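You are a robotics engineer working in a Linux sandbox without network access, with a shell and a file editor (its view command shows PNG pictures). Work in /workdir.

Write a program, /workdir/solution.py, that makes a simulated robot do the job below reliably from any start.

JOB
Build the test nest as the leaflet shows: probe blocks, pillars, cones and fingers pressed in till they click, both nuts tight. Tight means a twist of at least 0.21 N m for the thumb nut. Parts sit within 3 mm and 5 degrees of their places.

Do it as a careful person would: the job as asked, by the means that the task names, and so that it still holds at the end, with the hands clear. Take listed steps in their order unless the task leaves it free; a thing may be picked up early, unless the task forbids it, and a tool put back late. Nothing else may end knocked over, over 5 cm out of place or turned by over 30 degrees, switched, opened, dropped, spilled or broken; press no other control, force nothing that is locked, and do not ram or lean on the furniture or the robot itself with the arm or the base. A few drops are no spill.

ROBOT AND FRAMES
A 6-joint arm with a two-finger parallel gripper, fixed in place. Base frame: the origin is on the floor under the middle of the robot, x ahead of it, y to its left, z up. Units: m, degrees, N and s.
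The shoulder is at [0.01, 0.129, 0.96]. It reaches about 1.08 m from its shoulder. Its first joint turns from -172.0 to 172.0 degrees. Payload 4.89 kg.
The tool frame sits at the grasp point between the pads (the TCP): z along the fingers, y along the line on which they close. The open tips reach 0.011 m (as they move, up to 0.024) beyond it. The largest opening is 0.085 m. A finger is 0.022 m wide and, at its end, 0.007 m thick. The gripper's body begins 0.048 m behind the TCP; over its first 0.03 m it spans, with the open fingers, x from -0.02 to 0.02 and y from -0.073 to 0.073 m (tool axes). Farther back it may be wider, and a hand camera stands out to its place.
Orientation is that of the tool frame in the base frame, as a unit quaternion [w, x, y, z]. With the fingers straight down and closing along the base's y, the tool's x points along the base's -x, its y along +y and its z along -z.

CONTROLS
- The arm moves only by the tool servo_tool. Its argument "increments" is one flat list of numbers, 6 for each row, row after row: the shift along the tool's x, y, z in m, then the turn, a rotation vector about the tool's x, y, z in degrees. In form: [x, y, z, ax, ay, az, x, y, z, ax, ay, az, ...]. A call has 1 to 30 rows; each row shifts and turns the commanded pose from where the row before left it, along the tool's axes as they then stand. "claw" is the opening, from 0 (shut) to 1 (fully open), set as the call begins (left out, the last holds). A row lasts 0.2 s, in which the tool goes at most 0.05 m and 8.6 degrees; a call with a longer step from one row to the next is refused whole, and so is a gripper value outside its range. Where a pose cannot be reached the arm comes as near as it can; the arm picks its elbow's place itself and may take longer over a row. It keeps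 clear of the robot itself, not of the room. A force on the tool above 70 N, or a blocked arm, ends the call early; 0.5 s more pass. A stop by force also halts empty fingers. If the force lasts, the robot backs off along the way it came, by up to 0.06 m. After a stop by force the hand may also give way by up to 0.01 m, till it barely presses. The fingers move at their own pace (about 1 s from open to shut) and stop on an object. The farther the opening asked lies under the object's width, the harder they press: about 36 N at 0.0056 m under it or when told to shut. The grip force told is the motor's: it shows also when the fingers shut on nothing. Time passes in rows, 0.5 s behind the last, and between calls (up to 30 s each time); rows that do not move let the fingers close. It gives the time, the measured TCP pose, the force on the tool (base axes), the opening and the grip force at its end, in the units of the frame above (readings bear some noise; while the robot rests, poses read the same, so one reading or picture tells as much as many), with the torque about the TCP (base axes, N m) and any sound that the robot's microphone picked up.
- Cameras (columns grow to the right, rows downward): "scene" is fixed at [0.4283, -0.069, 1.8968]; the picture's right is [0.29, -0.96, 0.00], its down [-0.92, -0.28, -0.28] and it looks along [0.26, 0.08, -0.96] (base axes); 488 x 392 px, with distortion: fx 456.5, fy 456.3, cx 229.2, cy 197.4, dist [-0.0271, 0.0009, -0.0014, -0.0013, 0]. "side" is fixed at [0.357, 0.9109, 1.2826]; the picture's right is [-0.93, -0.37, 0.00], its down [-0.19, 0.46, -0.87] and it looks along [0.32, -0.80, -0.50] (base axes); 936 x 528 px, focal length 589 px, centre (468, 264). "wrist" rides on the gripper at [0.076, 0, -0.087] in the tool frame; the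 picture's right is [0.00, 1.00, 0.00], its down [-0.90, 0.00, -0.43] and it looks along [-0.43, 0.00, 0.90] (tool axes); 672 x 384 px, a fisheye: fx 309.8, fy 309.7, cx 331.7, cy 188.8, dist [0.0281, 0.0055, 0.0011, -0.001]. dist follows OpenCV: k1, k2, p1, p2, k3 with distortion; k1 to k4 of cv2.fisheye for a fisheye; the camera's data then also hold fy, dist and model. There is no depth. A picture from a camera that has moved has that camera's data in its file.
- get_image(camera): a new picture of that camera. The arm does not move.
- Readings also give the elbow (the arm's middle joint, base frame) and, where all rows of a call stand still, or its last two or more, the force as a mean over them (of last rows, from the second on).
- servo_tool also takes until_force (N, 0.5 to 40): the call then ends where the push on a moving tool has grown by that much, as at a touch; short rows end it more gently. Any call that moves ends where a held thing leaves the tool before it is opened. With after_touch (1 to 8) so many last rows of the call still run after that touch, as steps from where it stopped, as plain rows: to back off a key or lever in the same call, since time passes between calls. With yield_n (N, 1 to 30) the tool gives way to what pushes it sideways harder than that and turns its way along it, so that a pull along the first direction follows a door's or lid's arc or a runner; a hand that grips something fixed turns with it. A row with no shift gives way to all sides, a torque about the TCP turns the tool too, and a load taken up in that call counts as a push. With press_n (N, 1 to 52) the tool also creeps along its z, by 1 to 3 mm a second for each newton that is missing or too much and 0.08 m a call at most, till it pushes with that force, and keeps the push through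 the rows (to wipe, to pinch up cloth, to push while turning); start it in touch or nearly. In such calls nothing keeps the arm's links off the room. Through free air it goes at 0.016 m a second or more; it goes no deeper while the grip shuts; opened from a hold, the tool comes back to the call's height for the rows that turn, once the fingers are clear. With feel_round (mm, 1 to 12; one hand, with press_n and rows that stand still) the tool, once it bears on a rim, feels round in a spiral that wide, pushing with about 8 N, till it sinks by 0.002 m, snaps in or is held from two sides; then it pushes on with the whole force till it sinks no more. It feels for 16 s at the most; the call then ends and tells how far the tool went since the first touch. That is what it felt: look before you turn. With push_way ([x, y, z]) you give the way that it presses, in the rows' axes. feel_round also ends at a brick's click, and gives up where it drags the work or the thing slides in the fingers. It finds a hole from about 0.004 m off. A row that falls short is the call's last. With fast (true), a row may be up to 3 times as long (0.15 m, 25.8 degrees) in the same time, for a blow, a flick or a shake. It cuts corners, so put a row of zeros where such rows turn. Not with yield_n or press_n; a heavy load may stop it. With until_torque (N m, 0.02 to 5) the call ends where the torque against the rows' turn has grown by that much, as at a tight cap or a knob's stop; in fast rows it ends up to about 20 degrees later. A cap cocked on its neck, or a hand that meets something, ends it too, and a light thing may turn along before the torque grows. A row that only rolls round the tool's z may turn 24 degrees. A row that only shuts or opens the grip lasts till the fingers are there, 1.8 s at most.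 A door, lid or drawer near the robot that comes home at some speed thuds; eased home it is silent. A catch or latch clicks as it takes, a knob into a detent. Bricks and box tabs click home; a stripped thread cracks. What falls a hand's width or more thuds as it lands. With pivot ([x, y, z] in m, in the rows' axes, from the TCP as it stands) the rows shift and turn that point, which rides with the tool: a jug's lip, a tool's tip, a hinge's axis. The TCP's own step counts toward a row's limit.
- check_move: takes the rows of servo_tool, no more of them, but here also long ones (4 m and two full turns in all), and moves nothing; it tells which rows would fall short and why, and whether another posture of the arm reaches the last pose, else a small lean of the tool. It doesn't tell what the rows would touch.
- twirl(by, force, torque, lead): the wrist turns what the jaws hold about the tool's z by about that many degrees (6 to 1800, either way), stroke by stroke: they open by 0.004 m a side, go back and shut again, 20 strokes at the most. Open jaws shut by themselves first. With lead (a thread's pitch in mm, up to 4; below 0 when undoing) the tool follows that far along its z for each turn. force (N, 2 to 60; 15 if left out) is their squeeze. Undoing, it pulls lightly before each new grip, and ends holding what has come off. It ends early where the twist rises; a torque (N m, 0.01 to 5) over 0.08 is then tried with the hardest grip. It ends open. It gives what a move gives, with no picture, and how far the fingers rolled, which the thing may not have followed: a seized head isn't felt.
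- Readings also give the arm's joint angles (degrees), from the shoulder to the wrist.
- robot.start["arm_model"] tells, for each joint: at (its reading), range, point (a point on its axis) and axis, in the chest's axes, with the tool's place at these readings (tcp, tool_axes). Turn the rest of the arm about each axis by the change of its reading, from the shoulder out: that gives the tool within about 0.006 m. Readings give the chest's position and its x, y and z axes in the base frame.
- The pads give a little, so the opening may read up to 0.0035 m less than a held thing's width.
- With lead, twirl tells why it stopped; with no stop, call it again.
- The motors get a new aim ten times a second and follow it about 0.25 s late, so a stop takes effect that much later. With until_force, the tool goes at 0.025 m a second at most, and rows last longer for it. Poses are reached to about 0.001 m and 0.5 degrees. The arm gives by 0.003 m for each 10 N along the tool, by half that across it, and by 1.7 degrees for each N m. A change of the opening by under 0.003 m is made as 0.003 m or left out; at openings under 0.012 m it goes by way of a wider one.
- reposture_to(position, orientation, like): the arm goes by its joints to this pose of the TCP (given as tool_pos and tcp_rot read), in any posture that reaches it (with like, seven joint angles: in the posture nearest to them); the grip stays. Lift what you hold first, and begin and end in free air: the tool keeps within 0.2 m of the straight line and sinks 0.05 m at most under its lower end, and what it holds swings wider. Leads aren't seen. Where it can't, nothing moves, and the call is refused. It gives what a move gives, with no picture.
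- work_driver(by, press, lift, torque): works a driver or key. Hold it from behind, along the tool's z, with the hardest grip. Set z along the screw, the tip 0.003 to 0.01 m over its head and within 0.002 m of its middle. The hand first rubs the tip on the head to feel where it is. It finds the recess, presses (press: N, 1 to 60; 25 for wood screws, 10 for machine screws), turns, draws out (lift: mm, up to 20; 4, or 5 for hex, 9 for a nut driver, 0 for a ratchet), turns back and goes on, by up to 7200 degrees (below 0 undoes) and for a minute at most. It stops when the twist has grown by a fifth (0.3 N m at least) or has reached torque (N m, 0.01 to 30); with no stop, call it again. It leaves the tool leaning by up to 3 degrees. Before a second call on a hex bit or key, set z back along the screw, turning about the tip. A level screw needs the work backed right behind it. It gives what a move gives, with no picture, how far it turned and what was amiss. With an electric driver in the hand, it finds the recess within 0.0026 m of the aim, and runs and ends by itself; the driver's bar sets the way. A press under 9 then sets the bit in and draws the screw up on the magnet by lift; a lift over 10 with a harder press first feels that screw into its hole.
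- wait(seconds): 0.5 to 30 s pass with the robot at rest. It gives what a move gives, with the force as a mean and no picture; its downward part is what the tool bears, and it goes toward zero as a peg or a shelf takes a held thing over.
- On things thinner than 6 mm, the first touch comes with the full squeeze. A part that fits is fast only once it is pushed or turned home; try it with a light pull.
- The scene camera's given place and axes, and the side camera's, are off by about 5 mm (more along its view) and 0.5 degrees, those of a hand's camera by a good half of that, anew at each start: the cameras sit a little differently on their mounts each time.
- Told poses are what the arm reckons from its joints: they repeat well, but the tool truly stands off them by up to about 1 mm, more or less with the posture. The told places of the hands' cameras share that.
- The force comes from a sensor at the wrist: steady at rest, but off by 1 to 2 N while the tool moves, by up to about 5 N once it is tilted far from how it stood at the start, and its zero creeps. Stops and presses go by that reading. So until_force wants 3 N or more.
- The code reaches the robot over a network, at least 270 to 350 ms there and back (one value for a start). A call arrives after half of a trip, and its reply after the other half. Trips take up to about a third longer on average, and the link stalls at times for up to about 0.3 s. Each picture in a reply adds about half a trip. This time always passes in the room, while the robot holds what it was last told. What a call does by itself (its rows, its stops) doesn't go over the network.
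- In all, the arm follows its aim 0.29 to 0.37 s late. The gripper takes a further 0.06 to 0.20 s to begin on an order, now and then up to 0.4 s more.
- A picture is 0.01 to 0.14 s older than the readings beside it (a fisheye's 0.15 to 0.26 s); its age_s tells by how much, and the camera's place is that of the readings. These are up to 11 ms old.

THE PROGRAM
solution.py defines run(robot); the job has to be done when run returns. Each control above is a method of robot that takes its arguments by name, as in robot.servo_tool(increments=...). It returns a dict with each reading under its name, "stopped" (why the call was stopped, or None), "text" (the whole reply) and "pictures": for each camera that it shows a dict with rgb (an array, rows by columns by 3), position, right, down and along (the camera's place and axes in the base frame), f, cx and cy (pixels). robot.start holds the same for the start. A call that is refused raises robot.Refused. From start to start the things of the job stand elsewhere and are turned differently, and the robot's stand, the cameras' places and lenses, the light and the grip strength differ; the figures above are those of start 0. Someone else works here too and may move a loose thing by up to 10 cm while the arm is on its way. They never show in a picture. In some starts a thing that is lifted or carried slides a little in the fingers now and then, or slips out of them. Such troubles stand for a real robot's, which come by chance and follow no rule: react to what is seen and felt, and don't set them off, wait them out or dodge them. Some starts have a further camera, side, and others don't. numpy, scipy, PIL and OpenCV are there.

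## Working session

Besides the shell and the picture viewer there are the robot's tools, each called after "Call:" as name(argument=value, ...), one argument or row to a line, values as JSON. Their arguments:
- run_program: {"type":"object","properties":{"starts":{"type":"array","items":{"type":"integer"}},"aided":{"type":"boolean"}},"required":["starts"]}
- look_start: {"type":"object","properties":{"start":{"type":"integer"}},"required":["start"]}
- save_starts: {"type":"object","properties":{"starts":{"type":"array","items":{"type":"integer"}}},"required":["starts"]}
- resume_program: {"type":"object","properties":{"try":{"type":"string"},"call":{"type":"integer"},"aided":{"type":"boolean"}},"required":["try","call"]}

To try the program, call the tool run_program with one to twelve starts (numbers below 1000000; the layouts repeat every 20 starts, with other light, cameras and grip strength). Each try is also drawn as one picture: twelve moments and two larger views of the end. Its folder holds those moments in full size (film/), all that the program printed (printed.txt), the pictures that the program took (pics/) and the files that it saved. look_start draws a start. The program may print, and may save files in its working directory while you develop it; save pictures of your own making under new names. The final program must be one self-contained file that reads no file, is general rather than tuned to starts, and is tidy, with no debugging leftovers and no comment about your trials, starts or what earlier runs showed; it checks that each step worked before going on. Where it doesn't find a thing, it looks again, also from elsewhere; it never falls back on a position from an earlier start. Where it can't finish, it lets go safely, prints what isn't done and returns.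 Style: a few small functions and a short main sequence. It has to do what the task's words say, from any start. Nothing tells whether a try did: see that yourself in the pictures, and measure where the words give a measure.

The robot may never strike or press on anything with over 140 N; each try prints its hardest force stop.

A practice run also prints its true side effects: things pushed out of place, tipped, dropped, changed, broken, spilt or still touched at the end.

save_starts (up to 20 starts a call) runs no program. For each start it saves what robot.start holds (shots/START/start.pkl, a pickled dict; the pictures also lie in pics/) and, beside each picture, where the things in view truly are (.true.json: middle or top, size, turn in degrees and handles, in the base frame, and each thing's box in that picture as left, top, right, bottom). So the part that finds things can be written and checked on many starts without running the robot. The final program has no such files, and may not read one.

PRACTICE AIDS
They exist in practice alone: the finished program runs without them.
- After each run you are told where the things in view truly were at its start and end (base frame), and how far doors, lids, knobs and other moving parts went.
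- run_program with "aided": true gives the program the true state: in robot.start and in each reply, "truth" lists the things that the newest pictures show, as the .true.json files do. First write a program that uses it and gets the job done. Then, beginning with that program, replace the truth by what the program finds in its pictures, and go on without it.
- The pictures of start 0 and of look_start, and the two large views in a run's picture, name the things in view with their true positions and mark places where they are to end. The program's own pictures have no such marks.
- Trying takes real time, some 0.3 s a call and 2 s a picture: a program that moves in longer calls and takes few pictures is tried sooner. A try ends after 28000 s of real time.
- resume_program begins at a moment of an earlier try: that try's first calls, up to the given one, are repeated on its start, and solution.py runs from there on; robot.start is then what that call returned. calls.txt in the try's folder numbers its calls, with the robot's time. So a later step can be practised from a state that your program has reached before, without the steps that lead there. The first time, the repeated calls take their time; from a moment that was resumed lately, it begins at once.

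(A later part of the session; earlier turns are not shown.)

```bash
cd /workdir; cat src/c_* src/d_*
```

```text
# ------------------------------------------------------------------ pictures

SHADES = {  # weights of red, green and blue that make a colour stand out
    'red': (1.2, -2, .8), 'blue': (-1.5, 0, 1.5), 'gold': (.7, .7, -1.4), 'orange': (1, 0, -1),
    'olive': (0, 2, -2), 'green': (-1.5, 3, -1.5), 'lime': (-1, 1, 0), 'pale': (-.5, -.5, 1),
    'white': (.3, .5, 1.2), 'dark': (-.33, -.33, -.33), 'hole': (-.33, -.33, -.33)}


@dataclass
class Lens:
    """What is learnt about the hand camera: the error of its mount and its colour cast."""
    mount: np.ndarray = field(default_factory=lambda: np.eye(4))
    tint: np.ndarray = field(default_factory=lambda: np.ones(3))
    calibrated: bool = False


class View:
    """A picture of the hand camera, with the fingers masked out."""

    def __init__(self, picture, lens, opening):
        self.rgb, self.lens, self.shades = picture['rgb'], lens, {}
        axes = np.array([picture['right'], picture['down'], picture['along']]).T
        self.told = pose(Rotation.from_matrix(axes).as_matrix(), 1000 * np.array(picture['position']))
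        self.focal = np.array([picture['f'], picture['fy']])
        self.middle = np.array([picture['cx'], picture['cy']])
        self.bend = np.r_[picture['dist'][::-1], 1]
        self.free = np.zeros(self.rgb.shape[:2], np.uint8)
        self.free[4:-4, 4:-4] = norm(np.mgrid[4:self.rgb.shape[0] - 4, 4:self.rgb.shape[1] - 4].T - self.middle[::-1], axis=2).T < 350
        self.hide(finger_solids(opening), self.told @ inv(CAMERA))

    def hide(self, solids, T):
        """Mask out what some solids at a pose cover."""
        for solid in solids:
            hull = cv2.convexHull(self.pixels(placed(T, solid)).round().astype(np.int32))
            cv2.fillConvexPoly(self.free, hull, 0)
            cv2.polylines(self.free, [hull], True, 0, 4 if self.lens.calibrated else 30)

    @property
    def pose(self):
        return self.told @ self.lens.mount

    def pixels(self, points):
        q = placed(inv(self.pose), points)
        r = np.hypot(q[..., 0], q[..., 1]) + 1e-9
        a = np.arctan2(r, q[..., 2])
        return q[..., :2] * (a * np.polyval(self.bend, a * a) / r)[..., None] * self.focal + self.middle

    def shows(self, uv):
        return sample(self.free, uv) > 0

    def shade(self, name):
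        """How strongly each pixel has a colour, or for 'light' how bright its surroundings are."""
        if name not in self.shades:
            rgb = self.rgb / np.float32(self.lens.tint)
            if name == 'light':
                self.shades[name] = cv2.GaussianBlur(rgb.max(axis=2), (0, 0), 2.5) + 15
            else:
                self.shades[name] = cv2.GaussianBlur(rgb @ np.float32(SHADES[name]), (0, 0), 0.7)
        return self.shades[name]


def sample(image, uv):
    """The image's values at an array of places, 0 outside it."""
    flat = np.float32(uv).reshape(-1, 2)
    grid = np.resize(flat, (len(flat) // 512 + 1, 512, 2))
    values = cv2.remap(image, grid, None, cv2.INTER_LINEAR)
    return values.reshape(-1, *image.shape[2:])[:len(flat)].reshape(*uv.shape[:-1], *image.shape[2:])


# ------------------------------------------------------------------ fitting outlines

def rim(corners):
    """The silhouette of a convex shape given in camera axes: its corners in order, or None if unseen."""
    if corners[:, 2].min() < 10:
        return None
    if is_flat(corners):
        facing = unit(np.cross(corners[1] - corners[0], corners[2] - corners[1])) @ unit(corners.mean(axis=0))
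        if facing > -0.2:
            return None
    return corners[cv2.convexHull(np.float32(corners[:, :2] / corners[:, 2:]), returnPoints=False).ravel()]


def is_flat(corners):
    return abs((corners - corners[0]) @ unit(np.cross(corners[1] - corners[0], corners[2] - corners[1]))).max() < 1e-3


def covered(loop, points):
    a, p = loop[:, :2] / loop[:, 2:], points[:, :2] / points[:, 2:]
    side, to = unit(np.roll(a, -1, axis=0) - a), p[:, None] - a
    return (side[:, 0] * to[..., 1] - side[:, 1] * to[..., 0] > -0.003).all(axis=1)


def outline(marks, T, view, ground=None):
    """Points along the visible outlines of a thing at pose T: {shade: (points, pixels, outward normals)}."""
    to_camera = inv(view.pose) @ T
    loops = [(shade, rim(placed(to_camera, corners)), is_flat(corners)) for shade, corners in marks]
    loops = [entry for entry in loops if entry[1] is not None]
    found = {}
    for shade, loop, _ in loops:
        closed = np.r_[loop, loop[:1]]
        run = np.r_[0, np.cumsum(norm(np.diff(closed[:, :2] / closed[:, 2:], axis=0), axis=1))]
        count = int(np.clip(run[-1] * view.focal[0] / 2, 12, 70))
        at = (np.arange(count) + 0.5) * run[-1] / count
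        edge = np.searchsorted(run, at) - 1
        along = closed[edge + 1] - closed[edge]
        points = closed[edge] + along * ((at - run[edge]) / (run[edge + 1] - run[edge]))[:, None]
        keep = np.ones(count, bool)
        for other_shade, other, flat in loops:
            if other is not loop and other_shade == shade and not flat:
                keep &= ~covered(other, points)
        found.setdefault(shade, []).append(np.stack([points, points + 0.1 * unit(along)])[:, keep])
    for shade, pairs in found.items():
        points, ahead = placed(view.pose, np.concatenate(pairs, axis=1))
        uv = view.pixels(points)
        normal = unit(view.pixels(ahead) - uv)[:, ::-1] * (1, -1)
        keep = view.shows(uv)
        if ground is not None:
            keep &= ground.in_sight(points, view.pose[:3, 3])
        found[shade] = points[keep], uv[keep], normal[keep]
    return {shade: entry for shade, entry in found.items() if len(entry[0])}


def edge_strength(view, shade, uv, normal):
    """From 0 to 1, how clearly the shade falls off along the normals at these pixels."""
    image, across = view.shade(shade), normal[..., ::-1] * (1, -1)
    fall = sample(image, uv - normal) - sample(image, uv + normal)
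    skew = abs(sample(image, uv - across) - sample(image, uv + across))
    contrast = np.maximum(fall - skew, 0) / (sample(view.shade('light'), uv) + 1)
    return contrast ** 2 / (contrast ** 2 + 0.07 ** 2)


def edge_offsets(view, shade, uv, normal, reach):
    """How far along each normal the picture has its edge, and how clear that edge is."""
    steps = np.arange(-reach - 1, reach + 1.1, 0.5)
    profile = sample(view.shade(shade), uv[:, None] + steps[:, None] * normal[:, None])
    fall, steps = profile[:, :-2] - profile[:, 2:], steps[1:-1]
    peak = (fall[:, 1:-1] >= fall[:, :-2]) & (fall[:, 1:-1] > fall[:, 2:])
    best = 1 + np.argmax(peak * fall[:, 1:-1] / (1 + (steps[1:-1] / reach) ** 2), axis=1)
    rows = np.arange(len(uv))
    left, top, right = (fall[rows, best + k] for k in (-1, 0, 1))
    offset = steps[best] + np.clip(0.25 * (right - left) / (2 * top - left - right + 1e-6), -0.25, 0.25)
    return offset, peak[rows, best - 1] * edge_strength(view, shade, uv + offset[:, None] * normal, normal)


def leverage(frame, points, pull):
    """How pixels respond when the points shift and turn along the axes of a frame."""
    R = frame[:3, :3]
    return np.c_[pull @ R, np.radians(np.cross(points - frame[:3, 3], pull) @ R)]


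def fit(marks, T, views, slack, reach=4, ground=None, frame=None, mount_slack=None):
    """Refine a pose so that the marks' outlines lie on the pictures' edges.

    slack tells how far it may shift and turn along the axes of frame (the room's, if none is given).
    With mount_slack the camera's mount is refined along with it.
    """
    frame = pose(place=T[:3, 3]) if frame is None else frame
    prior = np.r_[slack, np.zeros(6) if mount_slack is None else mount_slack]
    stiffness, state = np.diag(1 / (prior ** 2 + 1e-10)), np.zeros(12)
    start, lens = inv(frame) @ T, views[0].lens
    mount = lens.mount
    for span in np.maximum(reach * np.array([1, 1, 0.7, 0.5, 0.3, 0.2]), 1.5):
        rows = []
        for view in views:
            for shade, (points, uv, normal) in outline(marks, T, view, ground).items():
                pull = np.stack([((view.pixels(points + 0.1 * d) - uv) * normal).sum(axis=1) for d in (X, Y, Z)], 1) * 10
                rows.append(np.c_[leverage(frame @ twist(state[:6]), points, pull), -leverage(view.pose, points, pull),
                                  np.transpose(edge_offsets(view, shade, uv, normal, span))])
        if not rows:
            break
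        rows = np.concatenate(rows)
        J, offset, clarity, step = rows[:, :12], rows[:, 12], rows[:, 13], np.zeros(12)
        for scale in (span, span / 2, span / 3, span / 3):
            weighted = J.T * (0.6 * clarity / (1 + ((offset - J @ step) / scale) ** 2) ** 2)
            step = np.linalg.solve(weighted @ J + stiffness, weighted @ offset - stiffness @ state)
        state += step
        T = frame @ twist(state[:6]) @ start
        if mount_slack is not None:
            lens.mount = mount @ twist(state[6:])
    return T


def agreement(marks, T, views, ground=None):
    """From 0 to 1, how much of the marks' outlines the pictures bear out."""
    strengths = [edge_strength(view, shade, uv, normal) for view in views
                 for shade, (_, uv, normal) in outline(marks, T, view, ground).items()]
    return sum(s.sum() for s in strengths) / (sum(map(len, strengths)) + 5)


def slide(marks, T, views, shifts):
    """The shift of a pose that the pictures bear out best: (agreement, pose)."""
    total, count = np.zeros(len(shifts)), 5
    middle = placed(T, marks[0][1].mean(axis=0))
    for view in views:
        moves = view.pixels(middle + shifts) - view.pixels(middle)
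        for shade, (_, uv, normal) in outline(marks, T, view).items():
            total += edge_strength(view, shade, uv[::2] + moves[:, None], normal[::2]).sum(axis=1)
            count += len(uv[::2])
    return total.max() / count, shift(*shifts[total.argmax()]) @ T


def tinge(kind, T, views):
    """From 0 to 1, how well a kind's telling spots have their shade, in the worst view that shows them."""
    shares = []
    for view in views if kind.spots else []:
        to_camera = inv(view.pose) @ T
        body = rim(placed(to_camera, kind.solids[0]))
        shown = [(shade, view.pixels(placed(T, points))) for shade, points in kind.spots
                 if body is not None and covered(body, placed(to_camera, points)).mean() < 0.5]
        shares.append(max((np.clip(sample(view.shade(shade), uv) / (sample(view.shade('light'), uv) + 1), 0, 0.5).mean() * 2
                           for shade, uv in shown), default=np.nan))
    return np.nanmean(shares) if np.isfinite(shares).any() else 0.2 * bool(kind.spots)


# ------------------------------------------------------------------ what stands on the table

class Ground:
    """The height of the table and of the things on it, on a grid of 1 mm."""
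    CORNER, SIZE = np.array([200, -800]), np.array([1050, 1650])

    def __init__(self, things, clutter=()):
        height = np.full(self.SIZE, TABLE, np.float32)
        for x, y in self.cells(np.reshape(clutter, (-1, 3))):
            height[x - 2:x + 3, y - 2:y + 3] = TABLE + 16
        self.heights = {0: height}
        self.holes = [placed(thing.pose, shape.mean(axis=0)) for thing in things
                      for shade, shape in thing.marks if shade == 'hole']
        for thing in things:
            for solid in thing.kind.solids:
                self.add(placed(thing.pose, solid))

    def cells(self, points):
        return np.clip((points[..., :2] - self.CORNER).round().astype(int), 0, self.SIZE - 1)

    def add(self, corners):
        cells = self.cells(corners)
        low, high = cells.min(axis=0), cells.max(axis=0) + 1
        inside = np.zeros(high - low, np.uint8)
        cv2.fillConvexPoly(inside, cv2.convexHull(np.int32(cells - low)[:, ::-1].copy()), 1)
        x, y = np.nonzero(inside) + low[:, None]
        top = np.full(len(x), corners[:, 2].max())
        for a, b, c, d in ConvexHull(corners).equations:
            if c > 0.4:
                top = np.minimum(top, -(a * (x + self.CORNER[0]) + b * (y + self.CORNER[1]) + d) / c)
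        self.heights[0][x, y] = np.maximum(self.heights[0][x, y], top)

    def at(self, points, spread=0):
        """The greatest height within spread of each point."""
        if spread not in self.heights:
            kernel = cv2.getStructuringElement(cv2.MORPH_ELLIPSE, (2 * spread + 1,) * 2)
            self.heights[spread] = cv2.dilate(self.heights[0], kernel)
        cells = self.cells(points)
        return self.heights[spread][cells[..., 0], cells[..., 1]]

    def clearance(self, points, spread):
        return (points[:, 2] - self.at(points, spread)).min()

    def takes(self, thing, within):
        """Whether there is a hole under each of a thing's pegs."""
        return all(any(norm((placed(thing.pose, X * x) - hole)[:2]) < within for hole in self.holes)
                   for x in thing.kind.pegs)

    def in_sight(self, points, eye):
        rays = points[:, None] + np.arange(6, 100, 4)[:, None] * unit(eye - points)[:, None]
        return (rays[..., 2] > self.at(rays) - 1).all(axis=1)


# ------------------------------------------------------------------ finding things in pictures

def mosaic(views, ground, lift, step):
    """A map of what lies that high over the ground, the table's colour as 1, and its cells' places.

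    Each cell comes from the view that sees it most nearly from above.
    """
    xs, ys = np.arange(340, 1120, step), np.arange(-720, 760, step)
    places = np.stack(np.broadcast_arrays(xs[:, None], ys, 0), axis=-1).astype(np.float32)
    places[..., 2] = ground.at(places) + lift
    image, slant = np.ones(places.shape, np.float32), np.full(places.shape[:2], 1.0)
    for view in views:
        x, y, height = view.pose[:3, 3] - (0, 0, TABLE)
        here = np.hypot(xs[:, None] - x, ys - y) / height
        cells = here < slant
        uv = view.pixels(places[cells])
        cells[cells.copy()] = shown = view.shows(uv)
        white = np.percentile(view.rgb[40:230, 100:570].mean(axis=2), 70) * view.lens.tint
        image[cells], slant[cells] = sample(view.rgb, uv[shown]) / white, here[cells]
    return image, places


def patches(image, shade, shapes, step):
    """Where a mosaic shows the outline of these shapes in that shade, the clearest first: (cell, yaw)."""
    values = cv2.GaussianBlur(image @ np.float32(SHADES[shade]), (0, 0), 1)
    slopes = np.gradient(values) / (cv2.GaussianBlur(image.max(axis=2), (0, 0), 2) + 0.1)
    slopes /= np.hypot(*slopes) + (0.04 if shade in ('white', 'dark') else 0.1)
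    radius = norm(np.concatenate(shapes)[:, :2], axis=1).max()
    reach = int(radius / step) + 3
    best, best_yaw = np.zeros(values.shape), np.zeros(values.shape)
    for yaw in np.arange(0, 360 if len(shapes) > 1 else 180, np.clip(350 / radius, 3, 30)):
        footprint = np.zeros((8 * (2 * reach + 1),) * 2, np.float32)
        for shape in shapes:
            corners = 8 * (placed(turn(Z, yaw), shape)[:, 1::-1] / step + reach + 0.5)
            cv2.fillConvexPoly(footprint, cv2.convexHull(np.int32(corners)), 1)
        edges = np.gradient(cv2.resize(footprint, None, fx=1 / 8, fy=1 / 8, interpolation=cv2.INTER_AREA))
        response = sum(cv2.filter2D(slope, -1, edge) for slope, edge in zip(slopes, edges)) / np.hypot(*edges).sum()
        best_yaw[response > best] = yaw
        best = np.maximum(best, response)
    peaks = np.argwhere((best == ndimage.maximum_filter(best, int(min(1.4 * radius, 30) / step))) & (best > 0.15))
    return [(cell, best_yaw[cell]) for cell in sorted(map(tuple, peaks), key=lambda cell: -best[cell])]


def nearest_views(views, point, number):
    seeing = [view for view in views if view.shows(view.pixels(point + tile(20, 20, 0))).all()]
    return sorted(seeing, key=lambda view: norm(view.pose[:3, 3] - point))[:number]


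def guesses(kind, stance, place, yaws=None):
    """Things at rest with their plainest mark over a place on a top, turned in each of these ways."""
    x, y, _ = placed(stance.rest, stance.marks[0][1]).mean(axis=0)
    if yaws is None:
        yaws = [0] if is_round(kind) and stance.rest[2, 2] > 0.9 else range(0, 360, 15)
    return [Thing(kind, stance.marks, shift(*place) @ turn(Z, yaw) @ shift(-x, -y) @ stance.rest) for yaw in yaws]


def is_round(kind):
    return len(kind.solids[0]) > 8


def is_upright(thing):
    return thing.pose[2, 2] > 0.9


def merit(thing, views, weight=0.3):
    return thing.score + weight * tinge(thing.kind, thing.pose, views)


def doubt(thing, ground):
    """What it takes off a block's score that its pegs would stick into something."""
    if ground is None or not thing.kind.spots or is_upright(thing) and ground.takes(thing, 4):
        return 0
    return 0.1 * (ground.clearance(placed(thing.pose, [(x, 0, -8) for x in thing.kind.pegs]), 0) < -1)


def shifts_within(reach, step, heights=(0,)):
    line = np.arange(-reach, reach + 0.1, step)
    return np.array(list(product(line, line, heights)))


def refined(thing, views, ground):
    """A thing whose pose is roughly right, fitted to the pictures."""
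    kind, T = thing.kind, thing.pose
    slack = (10, 10, 0, 0, 0, 5) if kind in FIXTURES else (5, 5, 5, 10, 10, 10) if len(views) > 1 else (5, 5, 1, 1, 1, 10)
    if kind.large:
        T = fit(thing.marks[:1], T, views, slack, 10, ground, pose(place=thing.middle))
        T = slide(thing.marks, T, views, shifts_within(9, 1.5))[1]
    T = fit(thing.marks, T, views, slack, 4, ground, pose(place=placed(T, kind.middle)))
    return replace(thing, pose=T, score=agreement(thing.marks, T, views, ground) * (angle(thing.pose[2, :3], T[2, :3]) < 45))


def match(things, views, reach, ground=None):
    """The one of several rough guesses that, once refined, fits the pictures best."""
    large, stances = things[0].kind.large, {}
    shifts = shifts_within(reach, 2) if large else shifts_within(reach, 1.5, (0, 7, 14))
    for thing in things:
        thing.score, thing.pose = slide(thing.marks[:1] if large else thing.marks, thing.pose, views, shifts)
        stances.setdefault(tuple(thing.pose[2, :3].round(2)), []).append(thing)
    best = [thing for alike in stances.values()
            for thing in sorted(alike, key=lambda thing: -merit(thing, views))[:max(2, 4 // len(stances))]]
    return max((refined(thing, views, ground) for thing in best),
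               key=lambda thing: merit(thing, views, 0.15) - doubt(thing, ground))


def settled(thing, views, ground):
    """The thing laid flat on the top under it, if the pictures allow that."""
    kind, up = thing.kind, thing.pose[2, :3]
    flat = np.eye(3)[abs(up).argmax()] * np.sign(up[abs(up).argmax()])
    if is_round(kind) and not flat[2]:
        flat = unit(up * (1, 1, 0))
    T = aligned(thing.pose, flat, Z, kind.middle)
    gap = placed(T, kind.solids[0])[:, 2].min() - ground.at(thing.middle)
    rests = -9 < gap < 3
    T = fit(thing.marks, raised(T, -gap * rests), views, (2, 2, 0.6 if rests else 2, 0, 0, 5), 3, ground, pose(place=thing.middle))
    laid = replace(thing, pose=T, score=agreement(thing.marks, T, views, ground))
    allowed = 0 if kind.large else 0.08 if rests or flat[2] else 0.02
    return laid if laid.score - doubt(laid, ground) > thing.score - allowed and angle(up, flat) < 12 else thing


def likely_poses(thing, ground):
    """The ways in which a thing may lie about where it was last seen."""
    kind, rough = thing.kind, [replace(thing)]
    if kind is BAR:
        level = shift(*thing.middle) @ turn(Z, np.degrees(np.arctan2(*thing.pose[1::-1, 0])))
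        rough += [Thing(BAR, BAR_EDGE if roll else BAR_TOP, level @ turn(X, roll) @ shift(*-BAR.middle), seated=thing.seated)
                  for roll in (0, -25, 25)]
    elif not kind.large:
        place = np.r_[thing.middle[:2], ground.at(thing.middle)]
        stances = kind.stances + [replace(kind.stances[0], rest=shift(z=6) @ turn(X, 20) @ kind.stances[0].rest)] * bool(kind.spots)
        rough += [guess for stance in stances for guess in guesses(kind, stance, place)]
    return [guess for guess in rough if not (kind is CONE and is_upright(guess) and not ground.takes(guess, 12))] or rough


def identify(thing, views, ground, reach):
    """The thing that close pictures show about where one was seen before, whichever way it lies.

    One that stands with no holes for its pegs is taken to stand on its head.
    """
    found = settled(match(likely_poses(thing, ground), views, reach, ground), views, ground)
    found.score *= is_possible(found, ground)
    if is_upright(found) and not ground.takes(found, 4):
        found.pose = found.pose @ shift(*found.kind.middle) @ turn(X, 180) @ shift(*-found.kind.middle)
    return found


def is_possible(thing, ground):
    """Whether a thing can be where it seems to be: not sunk into a top, in mid-air, or balanced on its peg."""
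    if thing.kind is CONE and is_upright(thing) and not ground.takes(thing, 6):
        return False
    return thing.kind.large or (thing.middle[2] - ground.at(thing.middle) > 2
                                and ground.clearance(placed(thing.pose, thing.kind.solids[0]), 0) < 19)


def covers(thing, point, margin=0):
    """Whether a point lies over or under the box around a thing."""
    corners = placed(thing.pose, np.concatenate(thing.kind.solids))
    return cv2.pointPolygonTest(cv2.convexHull(np.float32(corners[:, :2])), np.float32(point[:2]).tolist(), True) > -margin


def is_same_place(thing, other):
    return not other.kind.large and norm(thing.middle - other.middle) < 10


def plausibility(thing, known, ground):
    """From 0 to 1: a small thing is hardly a known one again, or the edge of a large one."""
    under = [other.kind for other in known if not thing.kind.large and covers(other, thing.middle, 3)]
    if not is_possible(thing, ground) or FINGER in under:
        return 0
    return 0.7 if {BASE, CARRIER, BAR} & set(under) else 1


def templates(kind):
    """How a kind shows in a mosaic: (stance, shapes, that mosaic's lift and step)."""
    if kind is LEAFLET:
        yield from ((kind.stances[0], [tile(91, depth, 0)], (40, 3)) for depth in (35, 55))
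        return
    for stance in kind.stances:
        shade, first = stance.marks[0][0], placed(stance.rest, stance.marks[0][1])
        shapes = [placed(stance.rest, shape) - first.mean(axis=0) for s, shape in stance.marks if s == shade]
        lift = min(first[:, 2].mean() // 4 * 4 + 2, 40)
        yield (stance, shapes[:1], (24, 3)) if kind.large else (stance, shapes, (lift, 1.5))


def search(kind, views, known, ground, mosaics):
    """All that looks like a kind in pictures of the whole table and is not a known thing, the likeliest first."""
    others = [thing for thing in known if kind.large or thing.kind not in (BASE, HOLDER, CARRIER, BAR)]
    found = []
    for stance, shapes, setting in templates(kind):
        if setting not in mosaics:
            mosaics[setting] = mosaic(views, ground, *setting)
        image, places = mosaics[setting]
        neutral = cv2.blur(np.float32(np.ptp(image, axis=2) < 0.15), (int(240 / setting[1]),) * 2)
        peaks = (peak for peak in patches(image, stance.marks[0][0], shapes, setting[1])
                 if neutral[peak[0]] > 0.45 - 0.25 * (kind is CARRIER) and not any(covers(thing, places[peak[0]]) for thing in others))
        for cell, yaw in islice(peaks, 20 if kind.large else 8 + 3 * kind.count):
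            near = nearest_views(views, places[cell], 3 if views[0].lens.calibrated else 1)
            if not near:
                continue
            yaws = range(-120, -59, 6) if kind is LEAFLET else (yaw, yaw + 180) if kind.large else None
            thing = match(guesses(kind, stance, places[cell] - (0, 0, setting[0]), yaws), near, 16 if kind.large else 6)
            thing.score = merit(thing, near) * plausibility(thing, known, ground)
            found.append(thing)
            if sum(thing.score > 0.7 for thing in found) >= kind.count:
                break
    found.sort(key=lambda thing: -thing.score)
    return [thing for i, thing in enumerate(found) if not any(covers(better, thing.middle) for better in found[:i])]
```

```bash
cd /workdir; cat src/e_* src/f_* src/g_*
```

```text
# ------------------------------------------------------------------ where the arm can go

SHOULDER = np.array([60.0, 0, 960])
UPPER_ARM, FOREARM, SIDESTEP, WRIST, HAND = 425, 392, 134, 100, 242
JOINT_SHELLS = np.array([np.r_[disc(45, -depth), disc(20, -depth)] for depth in (100, 95, 80, 70)])
NO_LOAD = np.zeros((1, 3))
JOINT_RANGES = np.array([(-167, 167), (-92, 109), (10, 161), (-63, 270), (11, 169), (-173, 173)])


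def arm_plane(pan):
    """The normal of the plane that the arm bends in, and the direction in it at an angle from upright."""
    out = np.array([np.cos(pan), np.sin(pan), 0])
    return np.array([-out[1], out[0], 0]), lambda a: np.sin(a) * out + np.cos(a) * Z


def linkage(joints):
    """The tool's pose at these joint angles, and the middles of the joints from the elbow on."""
    pan, lift, elbow, bend, swing, roll = np.radians(joints)
    side, ray = arm_plane(pan)
    ahead, up = ray(lift + elbow - bend + np.pi / 2), ray(lift + elbow - bend)
    chain = SHOULDER + np.cumsum([UPPER_ARM * ray(lift), FOREARM * ray(lift + elbow), SIDESTEP * side, WRIST * ahead], 0)
    z = np.cos(swing) * side - np.sin(swing) * up
    x = -np.cos(roll) * ahead - np.sin(roll) * np.cross(z, ahead)
    return pose(np.c_[x, np.cross(z, x), z], chain[-1] + HAND * z), chain


def joints_for(T):
    """The joint angles for a tool pose, elbow up."""
    x, z = T[:3, 0], T[:3, 2]
    wrist = T[:3, 3] - HAND * z - SHOULDER
    pan = np.arctan2(wrist[1], wrist[0]) - np.arcsin(min(SIDESTEP / np.hypot(*wrist[:2]), 1))
    side, ray = arm_plane(pan)
    pitch = np.arctan2(-z @ ray(np.pi / 2), -z[2])
    ahead = ray(pitch + np.pi / 2)
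    far, high = (wrist - WRIST * ahead) @ np.c_[ray(np.pi / 2), Z]
    elbow = np.arccos(np.clip((far ** 2 + high ** 2 - UPPER_ARM ** 2 - FOREARM ** 2) / (2 * UPPER_ARM * FOREARM), -1, 1))
    lift = np.arctan2(far, high) - np.arctan2(FOREARM * np.sin(elbow), UPPER_ARM + FOREARM * np.cos(elbow))
    return np.degrees([pan, lift, elbow, lift + elbow - pitch, np.arccos(np.clip(z @ side, -1, 1)),
                       np.arctan2(-x @ np.cross(z, ahead), -x @ ahead)])


def in_reach(T, spare=0):
    joints = joints_for(T)
    return ((joints > JOINT_RANGES[:, 0] + spare) & (joints < JOINT_RANGES[:, 1] - spare)).all()


def raised(T, height):
    return shift(z=height) @ T


def steps(A, B, length):
    """Poses on the straight way from A to B, at most that far apart."""
    way = between(A, B)
    count = int(max(norm(way[:3]) / length, norm(way[3:]) / 8)) + 1
    return [A @ twist(way * (i + 1) / count) for i in range(count)]


def swing(A, B, length, straight):
    """Poses on the way from A to B, at most that far apart, turned as if all joints turned evenly.

    The tool goes straight, or else along the arc that those joints give.
    """
    first, last = joints_for(A), joints_for(B)
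    count = int(abs(last - first).max() * 6 / length) // 2 + 1
    while True:
        poses = [linkage(joints)[0] for joints in np.linspace(first, last, count + 1)[1:]]
        if straight:
            poses = [pose(T[:3, :3], place) for T, place in zip(poses, np.linspace(A[:3, 3], B[:3, 3], count + 1)[1:])]
        ways = np.array([between(*pair) for pair in zip([A] + poses, poses)])
        excess = max(norm(ways[:, :3], axis=1).max() / length, norm(ways[:, 3:], axis=1).max() / min(length / 3.5, 8))
        if excess <= 1:
            return poses
        count = int(count * excess) + 1


def is_clear(ground, T, opening, spread):
    """Whether the arm reaches a pose and stands free in it, the finger pads by that much to all sides."""
    if not in_reach(T):
        return False
    pads, links, body = hand_points(round(opening))
    return (ground.clearance(placed(T, pads), spread) > -1.5 and ground.clearance(placed(T, links), spread + 3) > 2
            and ground.clearance(placed(T, body), 15) > 4
            and ground.clearance((linkage(joints_for(T))[1][:, None] + JOINT_SHELLS).reshape(-1, 3), 25) > 0)


def is_roomy(ground, T, opening, load):
    """Whether the hand and its load can pass through a pose with room to spare."""
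    return is_clear(ground, raised(T, -15), opening, 12) and ground.clearance(placed(T, load), 12) > 15


def exits(ground, T, opening, load):
    """Poses with room to spare that a straight line leads to from T, the nearest first."""
    inward = unit((SHOULDER - T[:3, 3]) * (1, 1, 0))
    for rise, pulls in [(r, (0, r / 2, r)) for r in (0, 25, 50, 80, 120, 170, 230)] + [(200, (200,))]:
        for pull in pulls:
            U = shift(*inward * pull + Z * rise) @ T
            if in_reach(U) and (not pull or all(is_clear(ground, P, opening, 2) and ground.clearance(placed(P, load), 2) > 0
                                                for P in steps(T, U, 10))):
                if is_roomy(ground, U, opening, load):
                    yield U
                break


def route(ground, start, goal, opening, load):
    """Poses that lead from start to goal and clear everything, or None. A load goes slowly and, if it can, straight."""
    pairs = product(exits(ground, start, opening, load), exits(ground, goal, opening, load))
    pairs = sorted(pairs, key=lambda pair: norm(pair[0] - start) + norm(pair[1] - goal))
    pace, manners = (47, [False]) if load is NO_LOAD else (20, [True, False])
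    for straight, (A, B) in product(manners, pairs):
        if all(is_roomy(ground, T, opening, load) for T in swing(A, B, 20, straight)):
            return steps(start, A, pace) + swing(A, B, pace, straight) + steps(B, goal, min(pace, 30))
    return None


# ------------------------------------------------------------------ choosing a grasp

DOWN = turn(Y, 180)
TILTS = [side * tilt for tilt in (5, 10, 15, 20, 30, 40, 50, 60) for side in (1, -1)] + [0]


@dataclass
class Grasp:
    hold: np.ndarray   # the tool's pose in the thing's frame
    width: float
    worth: float
    short: float = 0   # how far over its place the thing has to be let go
    rough: bool = False  # the thing may turn as the fingers close
    spread: int = 5    # the room that the pads have around them

    @property
    def opening(self):
        return self.width + (7 if self.spread > 1 else 4.5)

    def pads(self, T):
        """Where the open finger tips are when the thing is at pose T."""
        return placed(T @ self.hold, [(0, side * (self.opening / 2 + 3), tip(self.opening)) for side in (-1, 1)])


def pinches(thing):
    """Where two fingers can close on a thing, in its frame: (direction, width, points of contact midway)."""
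    kind, up = thing.kind, thing.pose[2, :3]
    low, high = kind.solids[0].min(axis=0), kind.solids[0].max(axis=0)
    if is_round(kind):
        line = np.arange(0.5, kind.solids[0][20, 2])[:, None] * Z
        ways = [turn(Z, yaw)[:3, 0] for yaw in range(0, 180, 15)] if abs(up[2]) > 0.9 else [unit(np.cross(Z, up))]
        found = [(way, high[0] - low[0], line) for way in ways]
    else:
        grid = [np.arange(a + 1.5, b, 3) for a, b in zip(low, high)]
        found = [(way, high[k] - low[k], np.array(list(product(*grid[:k], [kind.middle[k]], *grid[k + 1:]))))
                 for k, way in enumerate((X, Y, Z)[:2 + (kind is BAR)])]
    if kind.pegs:
        ends = np.repeat([(x, 0, (kind.top - kind.peg_length) / 2) for x in kind.pegs], 8, axis=0)
        found.append((Z, kind.top + kind.peg_length, ends))
    return [(way, width, contact) for way, width, contact in found if abs(way @ up) < 0.55 and width < 60]


def rough_pinches(thing):
    """Pinches for a round thing that lies hemmed in: askew, or by the ends of its body, above the peg."""
    kind, up = thing.kind, thing.pose[2, :3]
    if not is_round(kind) or abs(up[2]) > 0.5:
        return
    corners, length = np.concatenate(kind.solids), kind.solids[0][20, 2]
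    across = unit(np.cross(Z, up)), np.linspace(1, length - 1, 6), 30
    lengthwise = Z, np.repeat([-kind.peg_length, kind.top], 3), 24
    for (way, stretch, most), share in product((across, lengthwise), (-1, -0.5, 0.5, 1)):
        askew, contact = placed(turn(up, share * most), way), stretch[:, None] * Z
        low, high = (corners @ askew).min(), (corners @ askew).max()
        if high - low < 60:
            yield askew, high - low, contact + askew * ((low + high) / 2 - contact.mean(axis=0) @ askew)
    if kind is PILLAR:
        yield Z, length, np.tile(kind.middle + 5.3 * up, (6, 1))


def plate_grasps(kind):
    (x, y, z), yaw, width, short = kind.hold
    for tilt, flip in product((0, 8, -8, 15, -15), (0, 180)):
        frame = shift(x, y, z) @ turn(Z, yaw + flip) @ DOWN @ turn(Y, tilt)
        yield Grasp(frame @ shift(z=-tip(width) - 11 * np.sin(np.radians(abs(tilt)))), width, 1 - abs(tilt) / 30, short)


def grasps(thing, goal_up, margin, steepest, rough):
    """Ways to hold a thing that is to be set down with its direction goal_up pointing up.

    The pads stay clear of what it rests on now, and by margin of what it will rest on.
    The hand then leans by no more than steepest.
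    """
    up, body = thing.pose[2, :3], thing.kind.solids[0]
    floors = [(up, (body @ up).min() + 0.5), (goal_up, (body @ goal_up).min() + margin)]
    for (across, width, contact), tilt in product((rough_pinches if rough else pinches)(thing), TILTS):
        above_peg = rough and across is Z
        down = unit((up @ across) * across - up)
        frame = pose(np.c_[np.cross(across, down), across, down], contact.mean(axis=0)) @ turn(Y, tilt)
        slant = angle(-frame[:3, 2], goal_up)
        x, _, z = placed(inv(frame), contact).T
        for offset in () if slant > steepest else range(-8, 9) if steepest > 30 else (0,):
            corners = placed(frame, tile(22, width + 13, 0, offset))
            depths = [((corners @ n).min() - level) / -(frame[:3, 2] @ n) for n, level in floors]
            deepest = min(*depths, z.min() + (2 - 11 * abs(np.sin(np.radians(tilt))) if above_peg else 20))
            for depth in deepest - np.array([0, 2.5, 5, 8]):
                firmness = min(np.clip(np.minimum(11 - abs(x - offset), depth - z) / 2, 0, 1).sum() / 12, 1)
                short = max(0.5 - margin - (depths[1] - depth) * np.cos(np.radians(slant)), 0)
                worth = firmness - (tilt ** 2 + slant ** 2) / 30000 - (abs(offset) / 2 + deepest - depth + 3 * short) / 100
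                for flip in (0, 180) if firmness > 0.25 else ():
                    yield Grasp(frame @ shift(offset, 0, depth - tip(width)) @ turn(Z, flip), width, worth, short, rough)


def backed_off(T, distance):
    """A tool pose drawn back upward, square to the line on which the fingers close."""
    return shift(*unit(Z - T[2, 1] * T[:3, 1]) * distance) @ T


def is_workable(ground, T, grasp, spread, rise):
    return (in_reach(T, 2) and is_clear(ground, T, grasp.opening, spread) and is_clear(ground, T, grasp.width, 1)
            and all(is_clear(ground, backed_off(T, d), grasp.opening, spread) for d in (10, 28, max(rise, 45) + 5)))


def choose_grasp(thing, goals, ground, candidates, rise):
    """The best grasp that can take a thing and bring it to one of these poses: (grasp, goal), or None."""
    candidates = [replace(grasp, spread=spread, worth=grasp.worth - cost)
                  for grasp in candidates for spread, cost in ((5, 0), (3, 0.1), (1, 0.3))]
    dead_ends = Counter()
    for grasp in sorted(candidates, key=lambda grasp: -grasp.worth) if goals else ():
        taking, attitude = thing.pose @ grasp.hold, tuple(grasp.hold[:3, :3].round(2).ravel())
        if dead_ends[attitude] >= 4 or not is_workable(ground, taking, grasp, grasp.spread, 45):
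            continue
        for spread in (8, 2):
            open_to = [goal for goal in goals
                       if is_workable(ground, raised(goal @ grasp.hold, grasp.short), grasp, spread, rise)]
            if open_to:
                return grasp, min(open_to, key=lambda goal: strain(goal @ grasp.hold, taking))
        dead_ends[attitude] += 1
    return None


def strain(T, other, travel=0.3):
    """How far the joints at a pose are from an easy posture, and from those at another pose."""
    joints = joints_for(T)
    return norm((joints - (0, 0, 80, 0, 90, 0)) * (0, 0, 1, 0, 1, 0.3)) + travel * norm(joints - joints_for(other))


# ------------------------------------------------------------------ moving the arm

NUT_PITCH, NUT_TORQUE = 1.25, 0.3


class Setback(Exception):
    """Something went otherwise than planned."""


class Unfinished(Exception):
    """The job cannot be brought any further."""


class Arm:
    def __init__(self, robot):
        self.robot = robot
        self.read(robot.start)

    def read(self, reply):
        w, x, y, z = reply['tcp_rot']
        self.pose = pose(Rotation.from_quat([x, y, z, w]).as_matrix(), 1000 * np.array(reply['tool_pos']))
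        self.opening, self.stopped, self.text = 1000 * reply['opening'], reply['stopped'], reply['text']
        self.fell_short = 'out of reach' in self.text
        self.is_empty, self.down = self.opening < 4, (-self.pose[2, :3]).tolist()

    def call(self, control, **arguments):
        try:
            reply = getattr(self.robot, control)(**arguments)
        except self.robot.Refused as refusal:
            raise Setback(f'{control} was refused: {refusal}')
        self.read(reply)
        return reply

    def follow(self, poses, **options):
        """Pass through these poses. Tells whether the arm got to the end without a stop."""
        rows = [between(A, B) / (1000, 1000, 1000, 1, 1, 1) for A, B in zip([self.pose] + poses, poses)]
        for i in range(0, len(rows), 30):
            self.call('servo_tool', increments=np.ravel(rows[i:i + 30]).tolist(), **options)
            if self.stopped or self.fell_short:
                return False
        return True

    def travel(self, poses):
        if not self.follow(poses):
            raise Setback(f'the arm was stopped on its way: {self.stopped or "out of reach"}')

    def move(self, T):
        self.travel(steps(self.pose, T, 20))

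    def feel_to(self, T, force=5, pace=3):
        """Move gently to a pose, or until something is touched. Tells whether something was."""
        return not self.follow(steps(self.pose, T, pace), until_force=force)

    def press(self, force, feel=4):
        """Press straight down, feeling round for the hole. Tells whether it clicked."""
        self.call('servo_tool', increments=[0.0] * 12, press_n=force, push_way=self.down, feel_round=feel)
        return 'snap' in self.text or 'click' in self.text

    def wiggle(self, radius):
        """Circle while pressing down lightly. Unlike feeling round, this keeps the hand from tipping."""
        circle = [placed(turn(Z, 60 * i), X * radius * min(i / 8, 1, (18 - i) / 3)) for i in range(1, 19)]
        self.follow([shift(*place) @ self.pose for place in circle], press_n=4, push_way=self.down)

    def twirl(self, by):
        """Turn a nut along its thread. Tells how far it went, and whether it has become tight."""
        reply = self.call('twirl', by=by, force=20, torque=NUT_TORQUE, lead=np.sign(by) * NUT_PITCH)
        return reply['fingers rolled'], 'rose to the torque' in self.text

    def grip(self, opening):
        self.call('servo_tool', increments=[0.0] * 18, claw=min(opening / 85, 1))
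```

```bash
cd /workdir; cat src/h_* src/z_*
```

```text
# ------------------------------------------------------------------ knowing where things are

SURE = 0.63  # the agreement from which on a small thing counts as seen
UNSEEN = Thing(Kind('all that may stand there', [box(900, 1600, 0, 125, 700), np.r_[
    tile(400, 1600, 0, 960), tile(250, 1600, 260, 1035)]], []), [], shift(z=TABLE))


def camera_poses(target, distance):
    """Tool poses that turn the camera on a point, in groups from straight above to well aslant."""
    bearing = np.degrees(np.arctan2(target[1], target[0]))
    for lean, sides in ((0, (0,)), (12, (0,)), (24, (0, 60, -60)), (36, (0, 60, -60))):
        yield [shift(*target) @ turn(Z, bearing + side) @ turn(Y, -lean) @ turn(Z, yaw) @ turn(X, 180)
               @ shift(z=-distance) @ turn(X, -8) @ inv(CAMERA) for side in sides for yaw in range(0, 360, 30)]


def dark_clutter(views, things):
    """Points on the rests and trays that stand among the known things."""
    image, places = mosaic(views, Ground([]), 14, 3)
    dark = ndimage.binary_opening(image.max(axis=2) < 0.55, np.ones((3, 3)))
    return places[dark & (Ground(things).at(places, 20) < TABLE + 1)]


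class Cell:
    """The arm, its camera, and what is known of the things on the table."""

    def __init__(self, robot):
        self.arm, self.lens = Arm(robot), Lens()
        self.things, self.hints, self.clutter = [], [], ()
        self.misses = []  # where finger tips came down in vain
        self.unclicked = 0  # presses in vain since the last click
        self.held = None  # the thing in the hand, its pose in the tool's frame

    def one(self, kind):
        return next(thing for thing in self.things if thing.kind is kind)

    def seated(self, kind):
        return sum(thing.seated for thing in self.things if thing.kind is kind)

    def ground(self, without=None):
        return Ground([thing for thing in self.things if thing is not without], self.clutter)

    def tops(self, without=None):
        """The ground that small things may rest on."""
        return Ground([thing for thing in self.things if thing.kind.large and thing.kind is not LEAFLET
                       and thing is not without])

    def go(self, goal, ground):
        """Bring the tool to a pose by a way that clears everything."""
        arm, held = self.arm, self.held
        load = placed(held.pose, surface(held.kind.solids, 10)) if held else NO_LOAD
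        poses = route(ground, arm.pose, goal, arm.opening, load)
        if poses is None:
            raise Setback('no free way leads there')
        arm.travel([B for A, B in zip([arm.pose] + poses, poses) if not np.allclose(A, B)] + [goal])

    def picture(self):
        return View(self.arm.robot.get_image(camera='wrist')['pictures']['wrist'], self.lens, self.arm.opening)

    def look(self, target, distance, ground, sides=(0,)):
        """Pictures of a point from as nearly above as the arm can, moved sideways by each of sides."""
        arm, mark = self.arm, np.array([[*target[:2], max(target[2] + 12, ground.at(target))]])
        for group in camera_poses(target, distance):
            for T in sorted(filter(in_reach, group), key=lambda T: strain(T, arm.pose, 1)):
                stops = [T @ shift(y=side) for side in sides]
                if all(in_reach(U, 2) and is_roomy(ground, U, arm.opening, NO_LOAD)
                       and ground.in_sight(mark, placed(U, CAMERA[:3, 3]))[0] for U in stops):
                    views = []
                    for U in stops:
                        self.go(U, ground)
                        views.append(self.picture())
                    return views
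        return self.look(target, distance + 40, ground, sides) if distance < 400 else []

    def scan(self, stagger):
        """Pictures of the whole table."""
        self.arm.grip(0)
        ground, views, way = Ground(self.things + [UNSEEN]), [], -1 if self.arm.pose[1, 3] > 0 else 1
        for x in (450, 630, 810):
            for y in range(-520, 560, 210)[::way]:
                views += self.look(np.array([x + stagger / 2, y + stagger, TABLE]), 330, ground)
            way = -way
        tint = np.median([np.percentile(view.rgb[40:230, 100:570], 70, axis=(0, 1)) for view in views], axis=0)
        self.lens.tint = tint / tint.mean()
        return views

    def take_stock(self, views, kinds):
        """Find all loose things of these kinds anew in pictures of the whole table."""
        self.things = [thing for thing in self.things if thing.seated or thing.kind not in kinds]
        self.hints = [hint for hint in self.hints if hint.kind not in kinds]
        ground, mosaics = Ground([]) if kinds[0].large else self.tops(), {}
        for kind in kinds:
            missing = kind.count - sum(thing.kind is kind for thing in self.things)
            found = search(kind, views, self.things, ground, mosaics)[:missing + 4] if missing else []
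            sure = [thing for thing in found[:missing] if thing.score > 0.44]
            if missing and not sure and kind in FIXTURES:
                raise Setback(f'the {kind.name} was not found')
            self.things += sure
            self.hints += [thing for thing in found[len(sure):] if thing.score > 0.25]

    def survey(self, stagger=0):
        views = self.scan(stagger)
        if not self.lens.calibrated:
            self.take_stock(views, FIXTURES)
            self.calibrate()
        self.take_stock(views, LARGE_KINDS)
        for kind in FIXTURES:
            self.one(kind).seated = True
        self.take_stock(views, SMALL_KINDS)
        self.clutter = dark_clutter(views, self.things)

    def calibrate(self):
        """Learn how the camera sits on its mount, from pictures of the base taken from all sides."""
        base, ground, views = self.one(BASE), self.ground(), []
        above = [T for distance, lean, first in ((230, 0, 0), (300, 2, 1))
                 for T in list(camera_poses(base.middle, distance))[lean][first:12:3]
                 if in_reach(T, 2) and is_roomy(ground, T, self.arm.opening, NO_LOAD)]
        for T in sorted(above, key=lambda T: joints_for(T)[5]):
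            self.go(T, ground)
            views.append(self.picture())
        body, holes = base.marks[:1], base.marks[1:]
        T = fit(body, base.pose, views, (10, 10, 0, 0, 0, 5), 10, mount_slack=(3, 3, 0, 0.1, 0.1, 0.1))
        for reach in (4, 2, 2):
            T = fit(holes, T, views, (3, 3, 0, 0, 0, 1), reach, mount_slack=(3, 3, 3, 0.4, 0.4, 0.4))
            T = max(T, T @ turn(Z, 180), key=lambda T: agreement(holes, T, views))
        if agreement(holes, T, views) < 0.5:
            self.lens.mount = np.eye(4)
            raise Setback('the holes of the base were not made out')
        base.pose, base.seated, self.lens.calibrated = T, True, True

    def inspect(self, thing, least=SURE, chase=True):
        """Look closely where a thing was seen. Gives the thing as it is now, or None if it is gone."""
        large = thing.kind.large
        self.arm.grip(0)
        views = self.look(thing.middle, 240 if large else 175, self.ground(), (-45, 45) if large else (-35, 35))
        self.track(views)
        self.things = [other for other in self.things if other is not thing]
        self.hints = [hint for hint in self.hints if hint is not thing]
        if not views:
            return None
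        tops, least = self.tops(), least - 0.15 * large
        found = identify(thing, views, tops, 9)
        if found.score < 0.75 - 0.2 * large:
            nearby = search(thing.kind, views, self.things, Ground([]) if large else tops, {})[:2]
            found = max([found] + [identify(other, views, tops, 3) for other in nearby], key=lambda other: other.score)
        if found.score < least - 0.1 or any(is_same_place(found, other) for other in self.things):
            return None
        self.things.append(found)
        if chase and norm(found.middle - thing.middle) > 30:
            return self.inspect(found, least, False)
        if found.score < least:
            self.hints.append(self.things.pop())
            return None
        self.review_neighbours(found, views, tops)
        return found

    def review_neighbours(self, thing, views, tops):
        for other in self.things:
            if other is not thing and not other.kind.large and not other.seated and norm(other.middle - thing.middle) < 70:
                fresh = identify(other, views, tops, 4.5)
                if fresh.score > SURE and not is_same_place(fresh, thing):
                    other.marks, other.pose, other.score = fresh.marks, fresh.pose, fresh.score

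    def track(self, views):
        """Follow the holder and the base, which slide under a push, with all that sits on them."""
        for host in (self.one(HOLDER), self.one(BASE)):
            if any(norm((view.pose[:3, 3] - host.middle)[:2]) < 180 for view in views):
                ground = self.ground(host)
                seen = refined(host, views, ground)
                if seen.score > max(0.6, agreement(host.marks, host.pose, views, ground) + 0.15 + 0.15 * (host.kind is BASE)):
                    change = seen.pose @ inv(host.pose)
                    for thing in [thing for thing in self.things if covers(host, thing.middle) and thing.middle[2] > TABLE + 7]:
                        thing.pose = change @ thing.pose

    def relocate(self, host):
        self.arm.grip(0)
        self.track(self.look(host.middle, 240, self.ground(), (-45, 45)))

    def missed(self, thing):
        """How often the fingers have tried in vain to take a thing where it is."""
        return sum(norm(miss - thing.middle) < 30 for miss in self.misses) // 2

    def loose(self, kind):
        """Loose things of a kind as they were last seen, the handiest first, and then what else may be one."""
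        things = [thing for thing in self.things if thing.kind is kind and not thing.seated]
        things.sort(key=lambda thing: -thing.score - (abs(thing.pose[2, 2]) > 0.9) - covers(self.one(BASE), thing.middle))
        hints = [hint for hint in self.hints if hint.kind is kind]
        return sorted(things + hints, key=self.missed)


# ------------------------------------------------------------------ the job

STEPS = ([(RED, BASE, shift(-40, 18) @ turn(Z, 90)), (YELLOW, BASE, shift(34, 22)), (BLUE, BASE, shift(0, -28))]
         + [(PILLAR, BASE, shift(*p)) for p in PILLAR_HOLES] + [(CARRIER, BASE, shift(z=25))]
         + [(CONE, CARRIER, shift(*p, 8)) for p in CONE_HOLES] + [(BOARD, CARRIER, shift(z=8))]
         + [(SLEEVE, BASE, shift(*p, 33)) for p in RODS] + [(BAR, BASE, shift(z=73))]
         + [(NUT, BASE, shift(*p, 85)) for p in RODS] + [(FINGER, BAR, shift(*p, 12)) for p in FINGER_HOLES])


def plan_room(cell, thing):
    """A move that takes away a loose neighbour of a thing, or None."""
    for other in list(cell.things):
        if other is not thing and not other.kind.large and not other.seated and covers(thing, other.middle, 35):
            other = cell.inspect(other)
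            if other and is_upright(other):
                move = plan_standing(cell, other)
            else:
                move = other and (plan_laying(cell, other) or plan_standing(cell, other) or plan_laying(cell, other, True))
            if move:
                return move
    return None


def choose_move(cell, thing, host, seat):
    """The next move for a part, or for a neighbour that keeps the fingers from taking it well."""
    move, was_missed = plan_next(cell, thing, host, seat), cell.missed(thing) % 2
    if move and not was_missed and (move.grasp.worth > FIRM or covers(cell.one(HOLDER), thing.middle, -20)):
        return move
    room = plan_room(cell, thing)
    return room if room and was_missed else best_of([room, plan_next(cell, thing, host, seat)])


def advance(cell, kind, host, seat):
    """Look for a part of a kind, all over the table if need be, and bring it one move nearer to its seat."""
    for stagger, least in ((None, SURE), (50, SURE), (-50, SURE - 0.07), (0, SURE - 0.14)):
        if stagger is not None:
            cell.survey(stagger)
        for thing in cell.loose(kind):
            thing = cell.inspect(thing, least)
            if not thing:
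                continue
            if not kind.pegs and kind is not NUT and sits_at(thing, cell.one(host).pose @ seat):
                thing.pose, thing.seated = cell.one(host).pose @ seat, True
                return
            move = choose_move(cell, thing, host, seat)
            if move:
                return carry_out(cell, move)
    raise Unfinished(f'no {kind.name} can be taken')


def install(cell, kind, host, seat):
    """Move parts until one more of a kind sits in the nest."""
    before, setbacks = cell.seated(kind), 0
    for _ in range(16):
        try:
            if setbacks % 3 == 2:
                cell.relocate(cell.one(BASE))
            advance(cell, kind, host, seat)
        except Setback as setback:
            setbacks += 1
            print(f'Trying again: {setback}.')
        if cell.seated(kind) > before:
            return
    raise Unfinished(f'the {kind.name} could not be fitted')


def find_things(cell):
    for stagger in (0, 50, -50):
        try:
            return cell.survey(stagger)
        except Setback as setback:
            print(f'Looking again: {setback}.')
    raise Unfinished('the base, the holder and the leaflet were not all found')


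def run(robot):
    cell, done = Cell(robot), 0
    try:
        find_things(cell)
        for step in STEPS:
            install(cell, *step)
            done += 1
        print('The test nest is built.')
    except Unfinished as reason:
        print(f'Stopped: {reason}. Not fitted: {", ".join(kind.name for kind, _, _ in STEPS[done:])}.')
    with suppress(Setback):
        cell.arm.move(raised(cell.arm.pose, 80))
```

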